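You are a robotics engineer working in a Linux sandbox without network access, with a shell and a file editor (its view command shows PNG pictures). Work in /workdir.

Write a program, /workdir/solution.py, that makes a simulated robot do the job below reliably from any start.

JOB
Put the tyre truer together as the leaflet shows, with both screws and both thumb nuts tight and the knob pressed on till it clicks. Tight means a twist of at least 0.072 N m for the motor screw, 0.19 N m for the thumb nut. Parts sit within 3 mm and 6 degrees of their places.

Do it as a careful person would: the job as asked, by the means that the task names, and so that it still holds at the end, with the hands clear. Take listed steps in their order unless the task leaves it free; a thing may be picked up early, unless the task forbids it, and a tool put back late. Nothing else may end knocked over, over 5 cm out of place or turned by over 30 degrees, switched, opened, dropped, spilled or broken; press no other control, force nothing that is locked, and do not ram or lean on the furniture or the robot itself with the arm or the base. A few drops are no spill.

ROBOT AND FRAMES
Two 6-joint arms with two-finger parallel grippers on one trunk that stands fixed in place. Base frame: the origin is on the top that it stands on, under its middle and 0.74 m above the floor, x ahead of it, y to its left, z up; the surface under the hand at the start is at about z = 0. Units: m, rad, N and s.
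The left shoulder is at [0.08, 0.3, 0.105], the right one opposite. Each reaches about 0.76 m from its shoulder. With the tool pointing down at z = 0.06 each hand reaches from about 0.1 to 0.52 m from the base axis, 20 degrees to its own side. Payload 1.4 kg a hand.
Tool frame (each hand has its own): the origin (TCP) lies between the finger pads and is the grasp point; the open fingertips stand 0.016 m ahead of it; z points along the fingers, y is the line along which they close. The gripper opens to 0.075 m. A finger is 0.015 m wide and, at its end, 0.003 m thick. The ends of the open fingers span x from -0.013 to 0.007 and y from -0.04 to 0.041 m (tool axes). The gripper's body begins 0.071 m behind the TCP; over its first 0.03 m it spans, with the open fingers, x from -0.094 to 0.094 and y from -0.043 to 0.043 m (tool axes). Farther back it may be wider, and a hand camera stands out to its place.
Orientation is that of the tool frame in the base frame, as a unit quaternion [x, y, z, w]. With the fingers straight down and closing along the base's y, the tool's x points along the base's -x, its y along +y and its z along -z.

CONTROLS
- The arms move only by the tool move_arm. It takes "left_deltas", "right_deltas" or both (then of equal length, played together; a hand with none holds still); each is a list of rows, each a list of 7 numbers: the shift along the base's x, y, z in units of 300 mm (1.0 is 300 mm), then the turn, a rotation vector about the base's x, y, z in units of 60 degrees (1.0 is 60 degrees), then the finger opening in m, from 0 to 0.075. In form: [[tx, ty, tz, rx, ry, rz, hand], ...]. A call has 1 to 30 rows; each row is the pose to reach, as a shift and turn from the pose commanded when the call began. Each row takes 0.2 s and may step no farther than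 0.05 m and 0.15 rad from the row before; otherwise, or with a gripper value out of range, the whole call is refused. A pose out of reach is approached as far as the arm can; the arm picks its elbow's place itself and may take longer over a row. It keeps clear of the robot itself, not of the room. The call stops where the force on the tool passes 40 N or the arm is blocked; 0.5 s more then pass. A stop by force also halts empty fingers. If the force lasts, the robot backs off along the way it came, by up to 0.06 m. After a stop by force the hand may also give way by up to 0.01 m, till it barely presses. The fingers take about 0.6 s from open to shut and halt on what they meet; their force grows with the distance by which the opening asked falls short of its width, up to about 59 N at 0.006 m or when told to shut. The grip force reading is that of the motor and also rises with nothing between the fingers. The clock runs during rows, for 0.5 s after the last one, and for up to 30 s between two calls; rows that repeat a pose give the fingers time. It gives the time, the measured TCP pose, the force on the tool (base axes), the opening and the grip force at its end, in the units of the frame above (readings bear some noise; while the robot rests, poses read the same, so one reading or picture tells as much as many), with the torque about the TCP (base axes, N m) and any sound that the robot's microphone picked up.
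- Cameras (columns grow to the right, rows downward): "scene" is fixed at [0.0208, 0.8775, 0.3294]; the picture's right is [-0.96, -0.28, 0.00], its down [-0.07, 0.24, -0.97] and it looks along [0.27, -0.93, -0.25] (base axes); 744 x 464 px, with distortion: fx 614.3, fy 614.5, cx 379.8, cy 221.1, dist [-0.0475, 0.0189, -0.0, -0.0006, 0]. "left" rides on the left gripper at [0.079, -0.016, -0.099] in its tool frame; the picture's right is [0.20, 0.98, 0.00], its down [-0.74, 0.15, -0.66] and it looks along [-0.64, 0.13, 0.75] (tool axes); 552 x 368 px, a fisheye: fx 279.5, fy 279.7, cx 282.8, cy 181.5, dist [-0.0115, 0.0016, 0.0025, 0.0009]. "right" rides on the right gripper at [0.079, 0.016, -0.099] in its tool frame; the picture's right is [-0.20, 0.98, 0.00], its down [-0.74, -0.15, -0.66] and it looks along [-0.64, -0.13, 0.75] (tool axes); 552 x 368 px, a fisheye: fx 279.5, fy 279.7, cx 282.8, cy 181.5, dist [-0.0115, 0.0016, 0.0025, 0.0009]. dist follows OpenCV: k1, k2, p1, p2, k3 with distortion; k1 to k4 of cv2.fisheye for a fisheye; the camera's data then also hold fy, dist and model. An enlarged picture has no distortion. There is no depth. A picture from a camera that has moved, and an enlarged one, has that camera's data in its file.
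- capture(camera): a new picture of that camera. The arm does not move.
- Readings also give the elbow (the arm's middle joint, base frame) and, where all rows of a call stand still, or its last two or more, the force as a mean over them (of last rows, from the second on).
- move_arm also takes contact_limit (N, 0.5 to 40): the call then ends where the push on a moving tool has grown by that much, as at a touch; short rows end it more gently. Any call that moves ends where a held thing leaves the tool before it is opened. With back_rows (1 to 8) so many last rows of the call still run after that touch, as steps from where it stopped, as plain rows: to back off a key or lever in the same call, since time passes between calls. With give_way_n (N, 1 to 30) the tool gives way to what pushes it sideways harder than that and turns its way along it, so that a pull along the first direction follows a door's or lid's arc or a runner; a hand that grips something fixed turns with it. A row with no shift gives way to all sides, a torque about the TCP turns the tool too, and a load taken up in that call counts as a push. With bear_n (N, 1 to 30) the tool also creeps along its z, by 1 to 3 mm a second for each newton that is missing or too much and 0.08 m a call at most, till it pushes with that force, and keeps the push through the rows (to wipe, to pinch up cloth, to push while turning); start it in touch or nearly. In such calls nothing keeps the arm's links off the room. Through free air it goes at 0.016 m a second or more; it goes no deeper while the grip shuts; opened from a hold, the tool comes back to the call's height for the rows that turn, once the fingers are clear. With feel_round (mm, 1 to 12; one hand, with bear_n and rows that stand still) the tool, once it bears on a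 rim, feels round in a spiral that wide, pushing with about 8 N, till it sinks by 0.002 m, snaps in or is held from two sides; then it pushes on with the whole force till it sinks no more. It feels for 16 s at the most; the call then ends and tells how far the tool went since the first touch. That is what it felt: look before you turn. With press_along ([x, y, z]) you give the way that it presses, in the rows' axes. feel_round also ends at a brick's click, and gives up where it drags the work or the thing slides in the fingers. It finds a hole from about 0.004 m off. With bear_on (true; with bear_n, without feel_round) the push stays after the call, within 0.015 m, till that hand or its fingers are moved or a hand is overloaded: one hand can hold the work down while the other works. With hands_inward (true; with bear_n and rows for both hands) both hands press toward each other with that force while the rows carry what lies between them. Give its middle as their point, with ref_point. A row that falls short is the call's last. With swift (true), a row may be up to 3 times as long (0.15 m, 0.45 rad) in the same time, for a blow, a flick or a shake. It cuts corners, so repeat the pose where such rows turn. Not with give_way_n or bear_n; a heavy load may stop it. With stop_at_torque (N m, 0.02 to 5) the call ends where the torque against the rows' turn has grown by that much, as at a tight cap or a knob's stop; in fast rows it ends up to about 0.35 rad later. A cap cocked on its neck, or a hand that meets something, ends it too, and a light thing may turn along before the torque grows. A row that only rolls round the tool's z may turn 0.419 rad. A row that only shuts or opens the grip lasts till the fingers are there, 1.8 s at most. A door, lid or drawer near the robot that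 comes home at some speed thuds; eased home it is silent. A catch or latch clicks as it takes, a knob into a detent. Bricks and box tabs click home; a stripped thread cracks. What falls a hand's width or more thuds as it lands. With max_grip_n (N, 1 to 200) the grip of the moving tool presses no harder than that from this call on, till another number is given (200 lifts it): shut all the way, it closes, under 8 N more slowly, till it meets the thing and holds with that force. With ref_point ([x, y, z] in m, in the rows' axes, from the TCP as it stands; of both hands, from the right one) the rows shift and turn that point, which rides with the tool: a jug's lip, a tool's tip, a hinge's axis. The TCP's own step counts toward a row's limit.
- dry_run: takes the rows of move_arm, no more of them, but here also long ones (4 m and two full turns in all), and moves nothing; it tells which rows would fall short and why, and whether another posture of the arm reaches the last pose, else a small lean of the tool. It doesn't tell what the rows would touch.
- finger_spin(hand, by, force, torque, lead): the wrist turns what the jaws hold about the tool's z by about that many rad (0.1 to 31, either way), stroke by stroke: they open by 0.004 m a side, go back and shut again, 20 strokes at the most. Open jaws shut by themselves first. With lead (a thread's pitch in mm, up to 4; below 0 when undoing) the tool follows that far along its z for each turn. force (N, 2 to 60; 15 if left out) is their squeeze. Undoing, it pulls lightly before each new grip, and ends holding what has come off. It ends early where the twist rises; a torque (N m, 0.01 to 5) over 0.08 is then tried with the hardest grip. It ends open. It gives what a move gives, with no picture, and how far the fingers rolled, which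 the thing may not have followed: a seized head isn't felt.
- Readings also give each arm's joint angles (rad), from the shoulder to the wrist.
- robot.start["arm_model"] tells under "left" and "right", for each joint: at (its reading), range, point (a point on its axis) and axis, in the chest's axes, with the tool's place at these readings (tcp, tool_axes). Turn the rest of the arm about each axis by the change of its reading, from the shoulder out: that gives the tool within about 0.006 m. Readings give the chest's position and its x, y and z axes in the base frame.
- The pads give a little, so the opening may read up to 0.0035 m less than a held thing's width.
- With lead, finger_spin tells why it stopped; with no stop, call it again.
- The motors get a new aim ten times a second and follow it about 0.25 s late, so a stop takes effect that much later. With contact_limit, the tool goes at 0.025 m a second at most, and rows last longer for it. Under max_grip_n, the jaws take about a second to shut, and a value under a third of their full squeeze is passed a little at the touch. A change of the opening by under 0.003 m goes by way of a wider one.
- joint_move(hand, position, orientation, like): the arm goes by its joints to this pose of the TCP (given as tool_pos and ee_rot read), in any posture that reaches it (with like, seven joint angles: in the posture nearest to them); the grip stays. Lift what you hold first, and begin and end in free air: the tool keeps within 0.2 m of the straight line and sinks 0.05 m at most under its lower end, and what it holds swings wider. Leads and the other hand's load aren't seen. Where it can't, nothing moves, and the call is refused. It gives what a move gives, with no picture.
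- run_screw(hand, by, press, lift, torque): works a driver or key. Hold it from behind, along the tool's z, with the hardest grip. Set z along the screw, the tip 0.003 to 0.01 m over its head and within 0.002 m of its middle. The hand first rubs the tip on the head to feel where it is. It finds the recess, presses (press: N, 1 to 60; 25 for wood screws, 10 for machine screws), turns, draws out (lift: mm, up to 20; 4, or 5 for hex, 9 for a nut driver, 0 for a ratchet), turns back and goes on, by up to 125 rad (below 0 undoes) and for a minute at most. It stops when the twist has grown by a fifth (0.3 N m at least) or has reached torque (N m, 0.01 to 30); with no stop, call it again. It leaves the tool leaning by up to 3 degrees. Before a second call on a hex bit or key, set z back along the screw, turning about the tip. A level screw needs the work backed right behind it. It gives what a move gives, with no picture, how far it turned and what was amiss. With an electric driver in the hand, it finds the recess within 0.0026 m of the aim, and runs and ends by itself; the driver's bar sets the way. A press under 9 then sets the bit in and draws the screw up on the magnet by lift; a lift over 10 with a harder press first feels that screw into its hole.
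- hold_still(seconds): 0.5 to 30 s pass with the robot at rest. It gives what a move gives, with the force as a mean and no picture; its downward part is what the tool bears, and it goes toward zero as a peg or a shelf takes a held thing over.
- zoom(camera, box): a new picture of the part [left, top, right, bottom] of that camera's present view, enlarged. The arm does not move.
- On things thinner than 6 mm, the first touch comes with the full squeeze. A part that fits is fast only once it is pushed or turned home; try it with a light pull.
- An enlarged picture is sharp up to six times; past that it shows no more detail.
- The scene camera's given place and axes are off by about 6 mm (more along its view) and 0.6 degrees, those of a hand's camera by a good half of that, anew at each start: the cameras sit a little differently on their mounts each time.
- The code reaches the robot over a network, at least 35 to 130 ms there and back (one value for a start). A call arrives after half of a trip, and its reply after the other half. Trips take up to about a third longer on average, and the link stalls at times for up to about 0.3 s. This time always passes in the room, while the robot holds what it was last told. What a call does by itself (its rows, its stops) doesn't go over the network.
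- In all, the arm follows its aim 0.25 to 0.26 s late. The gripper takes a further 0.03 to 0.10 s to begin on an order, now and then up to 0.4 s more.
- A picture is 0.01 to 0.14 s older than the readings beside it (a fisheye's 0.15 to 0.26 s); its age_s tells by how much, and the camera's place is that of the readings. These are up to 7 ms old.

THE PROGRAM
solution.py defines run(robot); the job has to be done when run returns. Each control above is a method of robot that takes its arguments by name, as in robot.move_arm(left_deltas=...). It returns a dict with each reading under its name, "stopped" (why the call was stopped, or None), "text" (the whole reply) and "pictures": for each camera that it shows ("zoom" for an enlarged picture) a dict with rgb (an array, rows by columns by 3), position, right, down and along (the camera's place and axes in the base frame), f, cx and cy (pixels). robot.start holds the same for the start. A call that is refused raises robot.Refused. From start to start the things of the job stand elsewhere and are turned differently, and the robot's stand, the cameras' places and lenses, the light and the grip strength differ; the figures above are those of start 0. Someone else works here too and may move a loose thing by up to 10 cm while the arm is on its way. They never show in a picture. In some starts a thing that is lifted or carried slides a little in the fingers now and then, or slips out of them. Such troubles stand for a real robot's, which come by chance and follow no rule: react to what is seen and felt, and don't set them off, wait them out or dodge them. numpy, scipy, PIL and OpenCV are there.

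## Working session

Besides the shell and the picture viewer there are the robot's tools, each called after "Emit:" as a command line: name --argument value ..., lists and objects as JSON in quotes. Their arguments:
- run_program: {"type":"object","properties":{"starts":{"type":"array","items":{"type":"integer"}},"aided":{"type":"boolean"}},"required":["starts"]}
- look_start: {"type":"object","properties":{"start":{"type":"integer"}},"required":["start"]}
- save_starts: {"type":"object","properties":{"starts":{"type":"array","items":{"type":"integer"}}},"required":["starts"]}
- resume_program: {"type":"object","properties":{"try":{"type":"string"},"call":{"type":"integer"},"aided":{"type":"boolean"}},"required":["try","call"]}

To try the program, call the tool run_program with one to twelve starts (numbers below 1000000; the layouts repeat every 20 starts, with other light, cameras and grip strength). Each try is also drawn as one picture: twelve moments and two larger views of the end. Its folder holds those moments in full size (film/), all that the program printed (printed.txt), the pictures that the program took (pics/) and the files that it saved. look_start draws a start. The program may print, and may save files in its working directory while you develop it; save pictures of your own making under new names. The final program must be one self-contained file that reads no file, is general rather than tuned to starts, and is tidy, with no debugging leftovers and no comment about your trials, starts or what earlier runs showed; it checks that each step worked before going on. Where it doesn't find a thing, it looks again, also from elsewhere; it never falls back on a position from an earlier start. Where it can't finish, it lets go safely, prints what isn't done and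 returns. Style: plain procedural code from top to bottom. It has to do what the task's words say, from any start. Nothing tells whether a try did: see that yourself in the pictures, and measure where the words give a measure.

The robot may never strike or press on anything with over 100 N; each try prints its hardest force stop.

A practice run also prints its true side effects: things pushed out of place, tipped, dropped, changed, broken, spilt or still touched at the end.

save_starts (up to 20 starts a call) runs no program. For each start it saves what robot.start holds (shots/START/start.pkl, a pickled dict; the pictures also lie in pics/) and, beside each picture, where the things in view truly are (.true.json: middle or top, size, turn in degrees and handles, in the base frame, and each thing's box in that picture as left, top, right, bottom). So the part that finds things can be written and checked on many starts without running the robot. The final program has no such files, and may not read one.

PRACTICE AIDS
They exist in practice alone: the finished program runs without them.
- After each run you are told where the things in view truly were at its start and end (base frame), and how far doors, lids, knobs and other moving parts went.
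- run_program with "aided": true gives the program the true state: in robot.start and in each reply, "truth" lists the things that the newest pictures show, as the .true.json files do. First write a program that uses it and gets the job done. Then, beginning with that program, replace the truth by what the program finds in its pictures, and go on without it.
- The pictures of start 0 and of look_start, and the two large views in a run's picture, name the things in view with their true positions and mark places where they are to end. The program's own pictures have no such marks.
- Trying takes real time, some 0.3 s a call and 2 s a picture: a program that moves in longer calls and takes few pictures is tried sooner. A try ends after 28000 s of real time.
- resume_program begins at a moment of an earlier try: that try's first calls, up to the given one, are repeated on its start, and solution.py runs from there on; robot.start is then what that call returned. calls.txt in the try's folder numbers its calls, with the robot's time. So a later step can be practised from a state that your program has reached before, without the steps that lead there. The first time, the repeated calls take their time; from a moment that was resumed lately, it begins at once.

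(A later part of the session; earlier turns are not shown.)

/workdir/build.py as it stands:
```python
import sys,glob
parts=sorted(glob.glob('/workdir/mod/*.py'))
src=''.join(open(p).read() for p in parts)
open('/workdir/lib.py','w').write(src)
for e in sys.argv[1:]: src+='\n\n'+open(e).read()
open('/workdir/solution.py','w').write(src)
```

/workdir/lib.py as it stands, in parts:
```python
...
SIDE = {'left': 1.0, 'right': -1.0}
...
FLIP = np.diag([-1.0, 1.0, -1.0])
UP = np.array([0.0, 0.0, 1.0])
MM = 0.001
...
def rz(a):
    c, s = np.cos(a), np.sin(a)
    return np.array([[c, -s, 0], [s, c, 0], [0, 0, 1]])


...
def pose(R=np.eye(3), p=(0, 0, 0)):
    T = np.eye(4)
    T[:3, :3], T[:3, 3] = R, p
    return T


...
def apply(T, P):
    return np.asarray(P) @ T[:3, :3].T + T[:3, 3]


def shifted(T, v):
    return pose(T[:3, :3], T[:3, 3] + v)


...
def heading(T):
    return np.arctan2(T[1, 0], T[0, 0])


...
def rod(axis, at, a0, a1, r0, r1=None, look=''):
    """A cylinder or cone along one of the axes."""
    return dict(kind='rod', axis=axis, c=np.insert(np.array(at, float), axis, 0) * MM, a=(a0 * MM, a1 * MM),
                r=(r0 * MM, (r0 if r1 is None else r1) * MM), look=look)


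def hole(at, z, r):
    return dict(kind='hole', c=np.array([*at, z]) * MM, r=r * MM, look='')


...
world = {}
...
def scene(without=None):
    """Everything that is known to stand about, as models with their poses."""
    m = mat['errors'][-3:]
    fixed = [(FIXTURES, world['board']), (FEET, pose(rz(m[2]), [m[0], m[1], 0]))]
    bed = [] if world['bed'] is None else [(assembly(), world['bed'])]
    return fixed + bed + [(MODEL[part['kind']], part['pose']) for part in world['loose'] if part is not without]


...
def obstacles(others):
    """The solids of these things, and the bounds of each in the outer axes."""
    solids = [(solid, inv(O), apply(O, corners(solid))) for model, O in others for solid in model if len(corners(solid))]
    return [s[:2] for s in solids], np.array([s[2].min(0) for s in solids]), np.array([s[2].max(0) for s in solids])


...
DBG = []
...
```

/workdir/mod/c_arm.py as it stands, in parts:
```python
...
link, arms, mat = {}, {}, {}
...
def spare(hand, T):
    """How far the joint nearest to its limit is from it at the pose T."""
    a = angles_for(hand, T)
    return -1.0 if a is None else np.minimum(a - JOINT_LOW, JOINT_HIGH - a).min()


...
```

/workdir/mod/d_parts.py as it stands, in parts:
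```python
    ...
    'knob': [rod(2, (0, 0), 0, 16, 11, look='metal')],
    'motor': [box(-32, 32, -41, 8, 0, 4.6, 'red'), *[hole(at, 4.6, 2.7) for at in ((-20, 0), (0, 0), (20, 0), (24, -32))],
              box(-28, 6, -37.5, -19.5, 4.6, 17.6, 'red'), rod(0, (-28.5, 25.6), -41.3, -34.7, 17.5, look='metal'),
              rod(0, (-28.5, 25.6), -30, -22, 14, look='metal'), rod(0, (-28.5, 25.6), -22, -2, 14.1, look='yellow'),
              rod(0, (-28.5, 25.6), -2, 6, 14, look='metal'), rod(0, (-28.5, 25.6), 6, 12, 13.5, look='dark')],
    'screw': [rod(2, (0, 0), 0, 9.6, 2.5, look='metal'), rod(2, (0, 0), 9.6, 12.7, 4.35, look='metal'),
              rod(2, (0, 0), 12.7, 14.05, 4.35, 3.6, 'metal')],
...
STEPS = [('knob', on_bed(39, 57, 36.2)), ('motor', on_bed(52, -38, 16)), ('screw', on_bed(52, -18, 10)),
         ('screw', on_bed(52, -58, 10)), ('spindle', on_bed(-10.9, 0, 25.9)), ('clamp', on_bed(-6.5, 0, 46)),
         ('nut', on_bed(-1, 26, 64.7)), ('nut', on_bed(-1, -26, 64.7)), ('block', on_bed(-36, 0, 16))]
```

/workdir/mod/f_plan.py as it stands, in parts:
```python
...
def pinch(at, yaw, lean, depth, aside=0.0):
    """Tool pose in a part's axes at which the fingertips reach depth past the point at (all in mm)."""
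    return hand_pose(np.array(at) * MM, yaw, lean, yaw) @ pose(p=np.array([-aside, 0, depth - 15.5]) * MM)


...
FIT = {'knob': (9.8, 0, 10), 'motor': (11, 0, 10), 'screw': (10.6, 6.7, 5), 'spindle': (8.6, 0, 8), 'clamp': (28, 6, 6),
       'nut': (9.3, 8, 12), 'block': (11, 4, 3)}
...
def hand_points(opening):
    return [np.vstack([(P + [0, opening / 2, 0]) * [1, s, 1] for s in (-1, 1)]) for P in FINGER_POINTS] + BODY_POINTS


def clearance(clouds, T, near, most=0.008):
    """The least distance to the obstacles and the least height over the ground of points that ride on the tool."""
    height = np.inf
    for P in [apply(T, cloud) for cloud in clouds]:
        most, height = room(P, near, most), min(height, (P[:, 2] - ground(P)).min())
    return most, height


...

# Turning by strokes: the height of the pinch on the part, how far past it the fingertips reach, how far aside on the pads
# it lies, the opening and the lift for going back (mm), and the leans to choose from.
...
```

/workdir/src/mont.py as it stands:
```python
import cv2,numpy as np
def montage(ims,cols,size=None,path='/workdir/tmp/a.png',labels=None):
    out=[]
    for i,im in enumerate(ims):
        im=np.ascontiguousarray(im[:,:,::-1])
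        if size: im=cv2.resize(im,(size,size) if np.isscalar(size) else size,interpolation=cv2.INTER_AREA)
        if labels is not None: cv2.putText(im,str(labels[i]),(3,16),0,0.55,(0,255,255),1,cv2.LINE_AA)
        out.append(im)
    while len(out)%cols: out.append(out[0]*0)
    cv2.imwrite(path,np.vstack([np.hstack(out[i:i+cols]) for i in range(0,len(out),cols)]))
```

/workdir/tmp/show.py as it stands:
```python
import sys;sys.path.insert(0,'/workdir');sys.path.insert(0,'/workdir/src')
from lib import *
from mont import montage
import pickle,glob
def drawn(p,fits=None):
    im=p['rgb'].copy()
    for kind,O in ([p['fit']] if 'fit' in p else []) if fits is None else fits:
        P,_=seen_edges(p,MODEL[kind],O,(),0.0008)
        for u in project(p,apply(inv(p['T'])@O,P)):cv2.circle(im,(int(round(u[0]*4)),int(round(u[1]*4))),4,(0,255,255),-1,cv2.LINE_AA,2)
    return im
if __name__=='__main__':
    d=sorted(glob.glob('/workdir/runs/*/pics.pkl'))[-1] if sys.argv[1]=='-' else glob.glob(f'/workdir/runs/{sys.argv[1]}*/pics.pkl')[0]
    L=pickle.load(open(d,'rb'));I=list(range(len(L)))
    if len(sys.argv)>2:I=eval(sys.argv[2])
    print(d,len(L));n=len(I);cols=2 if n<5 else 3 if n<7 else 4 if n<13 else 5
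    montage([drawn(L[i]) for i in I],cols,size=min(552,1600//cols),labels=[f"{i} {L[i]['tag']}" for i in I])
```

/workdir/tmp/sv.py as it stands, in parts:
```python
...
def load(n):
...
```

```bash
cd /workdir && for r in 026 027 028; do echo $r; grep -E "part \[|truth" runs/$r*/log.txt | tail -7 | cut -c1-150; done; cat exp/e7.py; python tmp/show.py 028 '[0,1,2,len(L)//2,len(L)-2,len(L)-1]'
```

```text
026
    bed moved [-0.33 -0.11 -6.35] 0.97 part [ 0.08 -0.02  1.52] 0.92
    bed moved [ 0.44 -0.6   0.53] 0.75 part [0.06 0.09 0.14] 0.73
027
    bed moved [-0.18 -0.01  1.94] 0.9 part [-0.02 -0.   -3.19] 0.58
    bed moved [ 0.02  0.12 -1.72] 0.88 part [ 0.02 -0.   -3.53] 0.45
    bed moved [-0.11  0.03 -1.01] 0.91 part [-0.    0.   -3.56] 0.4
    bed moved [ 0.2  -0.18  2.3 ] 0.92 part [ 0.    0.01 -3.81] 0.55
    bed moved [-0.22 -0.42  0.07] 0.9 part [-0.    0.   -4.07] 0.48
    bed moved [-0.08  0.48 -2.09] 0.91 part [ 0.01  0.   -4.3 ] 0.52
    truth ([0.429, 0.056, 0.025], -154.0)
028
731     bed moved [ 0.    0.11 -0.67] 0.9 part [ 0.06 -0.01 -5.94] 0.58
743     bed moved [ 0.07 -0.01 -1.48] 0.9 part [ 0.06 -0.01 -5.91] 0.58
754     bed moved [-0.25  0.07  1.6 ] 0.9 part [ 0.06 -0.   -5.88] 0.67
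770     bed moved [-0.28  0.2  -1.18] 0.9 part [ 0.06 -0.01 -6.  ] 0.61
787     bed moved [ 0.02  0.05 -1.07] 0.89 part [ 0.04 -0.   -5.92] 0.55
804     bed moved [-0.23  0.19 -0.67] 0.87 part [ 0.05 -0.   -6.  ] 0.57
820     bed moved [ 0.01  0.02 -1.53] 0.89 part [ 0.03 -0.   -5.94] 0.57
def main(robot):
    link.update(robot=robot, reply=robot.start)
    s = load_state('/workdir/runs/014_start0/state.pkl'); W, bed = s['W'], s['bed']; h = 'left'
    O = pose(rz(-0.3), W['screw'][0][:3, 3])
    g = lambda O: pose(rz(-0.9), O[:3, 3]) @ grip_at([2, 0, 8], 0, 0.1)
    held, O = pick(h, 'screw', O, g, 0.02, 0.02, force=30, tol=0.0006)
    held[:3, :3] = held[:3, :3] @ rz(-0.9 - heading(O))
    at = on_bed(52, -18, 16, 65); fitted = [('motor', on_bed(52, -38, 16))]
    P = bed @ at; T = shifted(P, UP * 0.012) @ inv(held)
    travel(h, shifted(T, UP * 0.008), 0.11)
    bed = refine(h, 'bed', bed, 0.1, search=0.001)
    insert(h, 'screw', held, bed @ at, bed, 0.0046, 0.006, 0.02, tries=30, stats=0)
    fix(h); bed, z = gauge(h, 'screw', bed, at, fitted, -0.002, 0.003, 0.035, 'first')
    plan = [(0.006, 0.1)] * 9 + [(0.006, 0.13)] * 2 + [(0.005, 0.16)] * 2 + [(0.004, 0.2)] * 2 + [(0.003, 0.3)] * 2 + [(0.0, 0.5)] * 2
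    bed = strokes3(h, 'screw', 'motor screw', bed, at, fitted, z, grip_at([2, 0, 8], 0, 0.1), 1.5, plan, 0.0135, 0.006 + 0.0206 + 0.0153 + 0.0006 + 0.0008, 0.035)
    move(h, shifted(tool_pose(h), UP * 0.02)); save_state(W=W, bed=bed)
/workdir/runs/028_start0/pics.pkl 46
```

View /workdir/tmp/a.png

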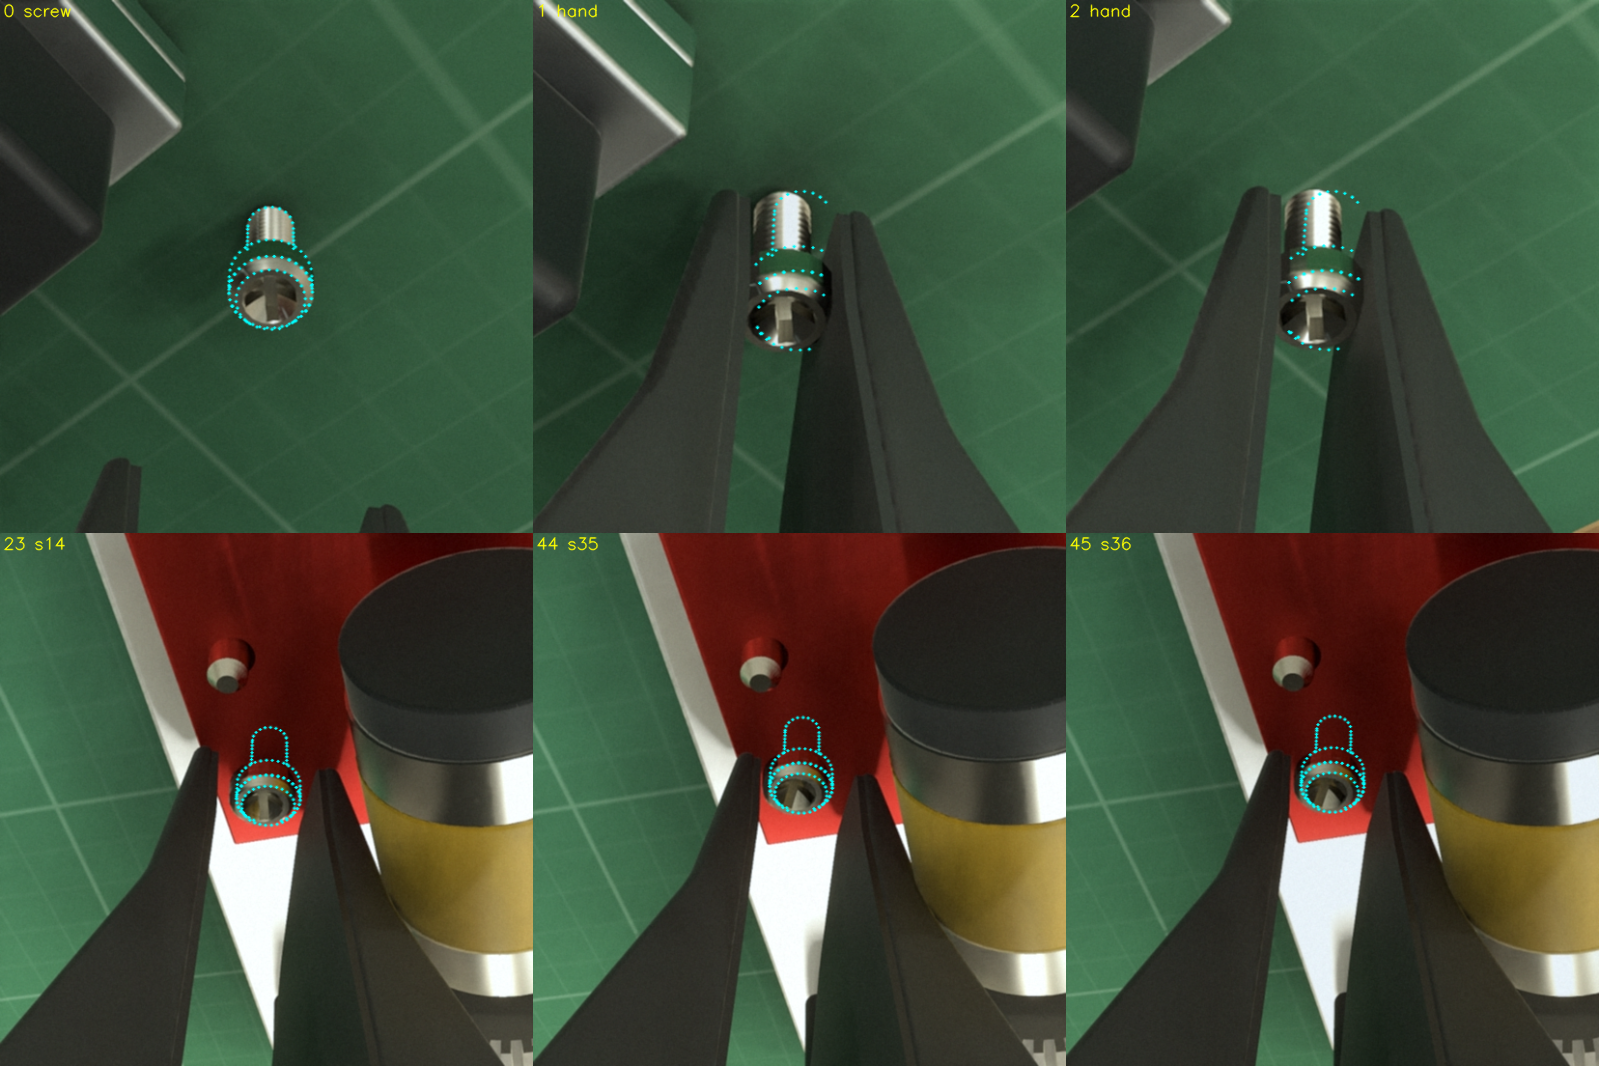

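```bash
cd /workdir && python - <<'E'
s=open('mod/f_plan.py').read()
a=s.index('# Turning by strokes')
s=s[:a]+'''# Turning by strokes: the height on the seated part down to which the fingers reach, how far aside on the pads its axis
# lies, the opening and the lift for going back (all in mm), and the leans to choose from.
STROKE = {'screw': (10.3, 2, 13.5, 8, (0.1, 0.18, 0.26)), 'nut': (5, 0, 40, 0, (0, 0.1, 0.2, 0.3, 0.4))}


def plan_strokes(kind, seat, near):
    """The hand, the tool's pose in the seat's axes at the start of a clockwise stroke, and the stroke's angle."""
    level, aside, opening, lift, leans = STROKE[kind]
    clouds, step, best = hand_points(opening * MM), np.pi / 24, (0, None)
    for hand in SIDE:
        for lean in leans:
            G = pinch((0, 0, 0), 0, lean, 1, aside)
            G = shifted(G, UP * (level * MM - apply(G, clouds[0])[:, 2].min()))
            poses = [pose(rz(-i * step)) @ G for i in range(48)]
            good = [min(spare(hand, seat @ G), spare(hand, shifted(seat @ G, UP * (lift + FIT[kind][1]) * MM))) > 0.07
                    and clearance(clouds, shifted(seat @ G, UP * 0.002), near)[0] > CL for G in poses]
            DBG.append((hand,lean,''.join('.#'[int(g)] for g in good)))
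            for first in range(48):
                n = min((good[first:] + good[:first] + [False]).index(False) - 1, 26)
                best = max(best, (n * (1 - 0.6 * lean), (hand, poses[first], n * step)), key=lambda b: b[0])
    return best[1]
CL = 0.0005
'''
open('mod/f_plan.py','w').write(s)
s=open('mod/d_parts.py').read()
s=s.replace("0, 9.6, 2.5, look='metal'), rod(2, (0, 0), 9.6, 12.7","0, 9.8, 2.5, look='metal'), rod(2, (0, 0), 9.8, 12.7")
s=s.replace("0, 4.6, 'red'), *[hole(at, 4.6, 2.7)","0, 4.3, 'red'), *[hole(at, 4.3, 2.7)").replace("-19.5, 4.6, 17.6","-19.5, 4.3, 17.6")
open('mod/d_parts.py','w').write(s)
E
python build.py; cat > tmp/t.py <<'E'
from sv import *
for n in (0,2,3,4,17):
    s=pickle.load(open(f'/workdir/data/sv/state{n}.pkl','rb'));arms.update(s['arms']);mat.update(s['mat'])
    if n in(4,8,13):mat['errors']*=0
    world.update(pickle.load(open(f'/workdir/data/sv/world{n}.pkl','rb')));world['loose']=[]
    for i in (2,3):
      world['fitted']=STEPS[:i];seat=world['bed']@STEPS[i][1]
      for cl in (0.001,-0.0005):
        lib.CL=cl;DBG.clear();r=plan_strokes('screw',seat,obstacles(scene()))
        print(n,i,cl,seat[:2,3]*1e3,r and (r[0],np.degrees(r[2]).round(),np.degrees(heading(seat@r[1]@pose(FLIP))).round()))
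        if n in(0,3):
          for d in DBG:
            if '#' in d[2]:print('    ',d[0][0],f'{d[1]:.2f}',d[2])
E
cd tmp; python t.py
```

```text
0 2 0.001 [437.05  59.07] ('left', np.float64(60.0), np.float64(30.0))
     l 0.10 #...............................#########.......
     l 0.18 ##................................#####.........
     l 0.26 .....................................#..........
0 2 -0.0005 [437.05  59.07] ('left', np.float64(97.0), np.float64(52.0))
     l 0.10 ##.......................##..##############..###
     l 0.18 ###.............................#########......#
     l 0.26 ###...............................#####........#
0 3 0.001 [436.99  19.07] ('left', np.float64(112.0), np.float64(37.0))
     l 0.18 ##.............................################.
     l 0.26 ####..........................##...###########..
     r 0.18 .......................###############..........
     r 0.26 .......................#########...######.......
0 3 -0.0005 [436.99  19.07] ('left', np.float64(158.0), np.float64(45.0))
     l 0.18 ##.............................#################
     l 0.26 ####..........................##################
     r 0.18 .......................###############..........
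     r 0.26 .....................####################.......
2 2 0.001 [425.18 -52.76] ('right', np.float64(30.0), np.float64(16.0))
2 2 -0.0005 [425.18 -52.76] ('right', np.float64(60.0), np.float64(31.0))
2 3 0.001 [425.74 -92.75] ('right', np.float64(188.0), np.float64(98.0))
2 3 -0.0005 [425.74 -92.75] ('right', np.float64(188.0), np.float64(98.0))
3 2 0.001 [423.07 -42.98] ('right', np.float64(60.0), np.float64(30.0))
     l 0.26 .....................................#..........
     r 0.10 ................................#########.......
     r 0.18 ..................................#####.........
     r 0.26 .....................................#..........
3 2 -0.0005 [423.07 -42.98] ('right', np.float64(97.0), np.float64(52.0))
     l 0.26 ###...............................#####........#
     r 0.10 ........................###..##############..###
     r 0.18 ........................##......#########......#
     r 0.26 ........................##........#####.........
3 3 0.001 [423.05 -82.98] ('right', np.float64(188.0), np.float64(97.0))
     r 0.10 #......................#########################
     r 0.18 .......................########################.
     r 0.26 .......................#########...###########..
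3 3 -0.0005 [423.05 -82.98] ('right', np.float64(188.0), np.float64(97.0))
     r 0.10 #......................#########################
     r 0.18 ......................##########################
     r 0.26 .....................###########################
4 2 0.001 [ 433.   -144.79] ('right', np.float64(60.0), np.float64(30.0))
4 2 -0.0005 [ 433.   -144.79] ('right', np.float64(97.0), np.float64(52.0))
4 3 0.001 [ 432.97 -184.79] ('right', np.float64(195.0), np.float64(97.0))
4 3 -0.0005 [ 432.97 -184.79] ('right', np.float64(195.0), np.float64(97.0))
17 2 0.001 [431.28   1.3 ] ('left', np.float64(45.0), np.float64(30.0))
17 2 -0.0005 [431.28   1.3 ] ('left', np.float64(68.0), np.float64(52.0))
17 3 0.001 [431.2 -38.7] ('right', np.float64(158.0), np.float64(97.0))
17 3 -0.0005 [431.2 -38.7] ('right', np.float64(165.0), np.float64(105.0))
```

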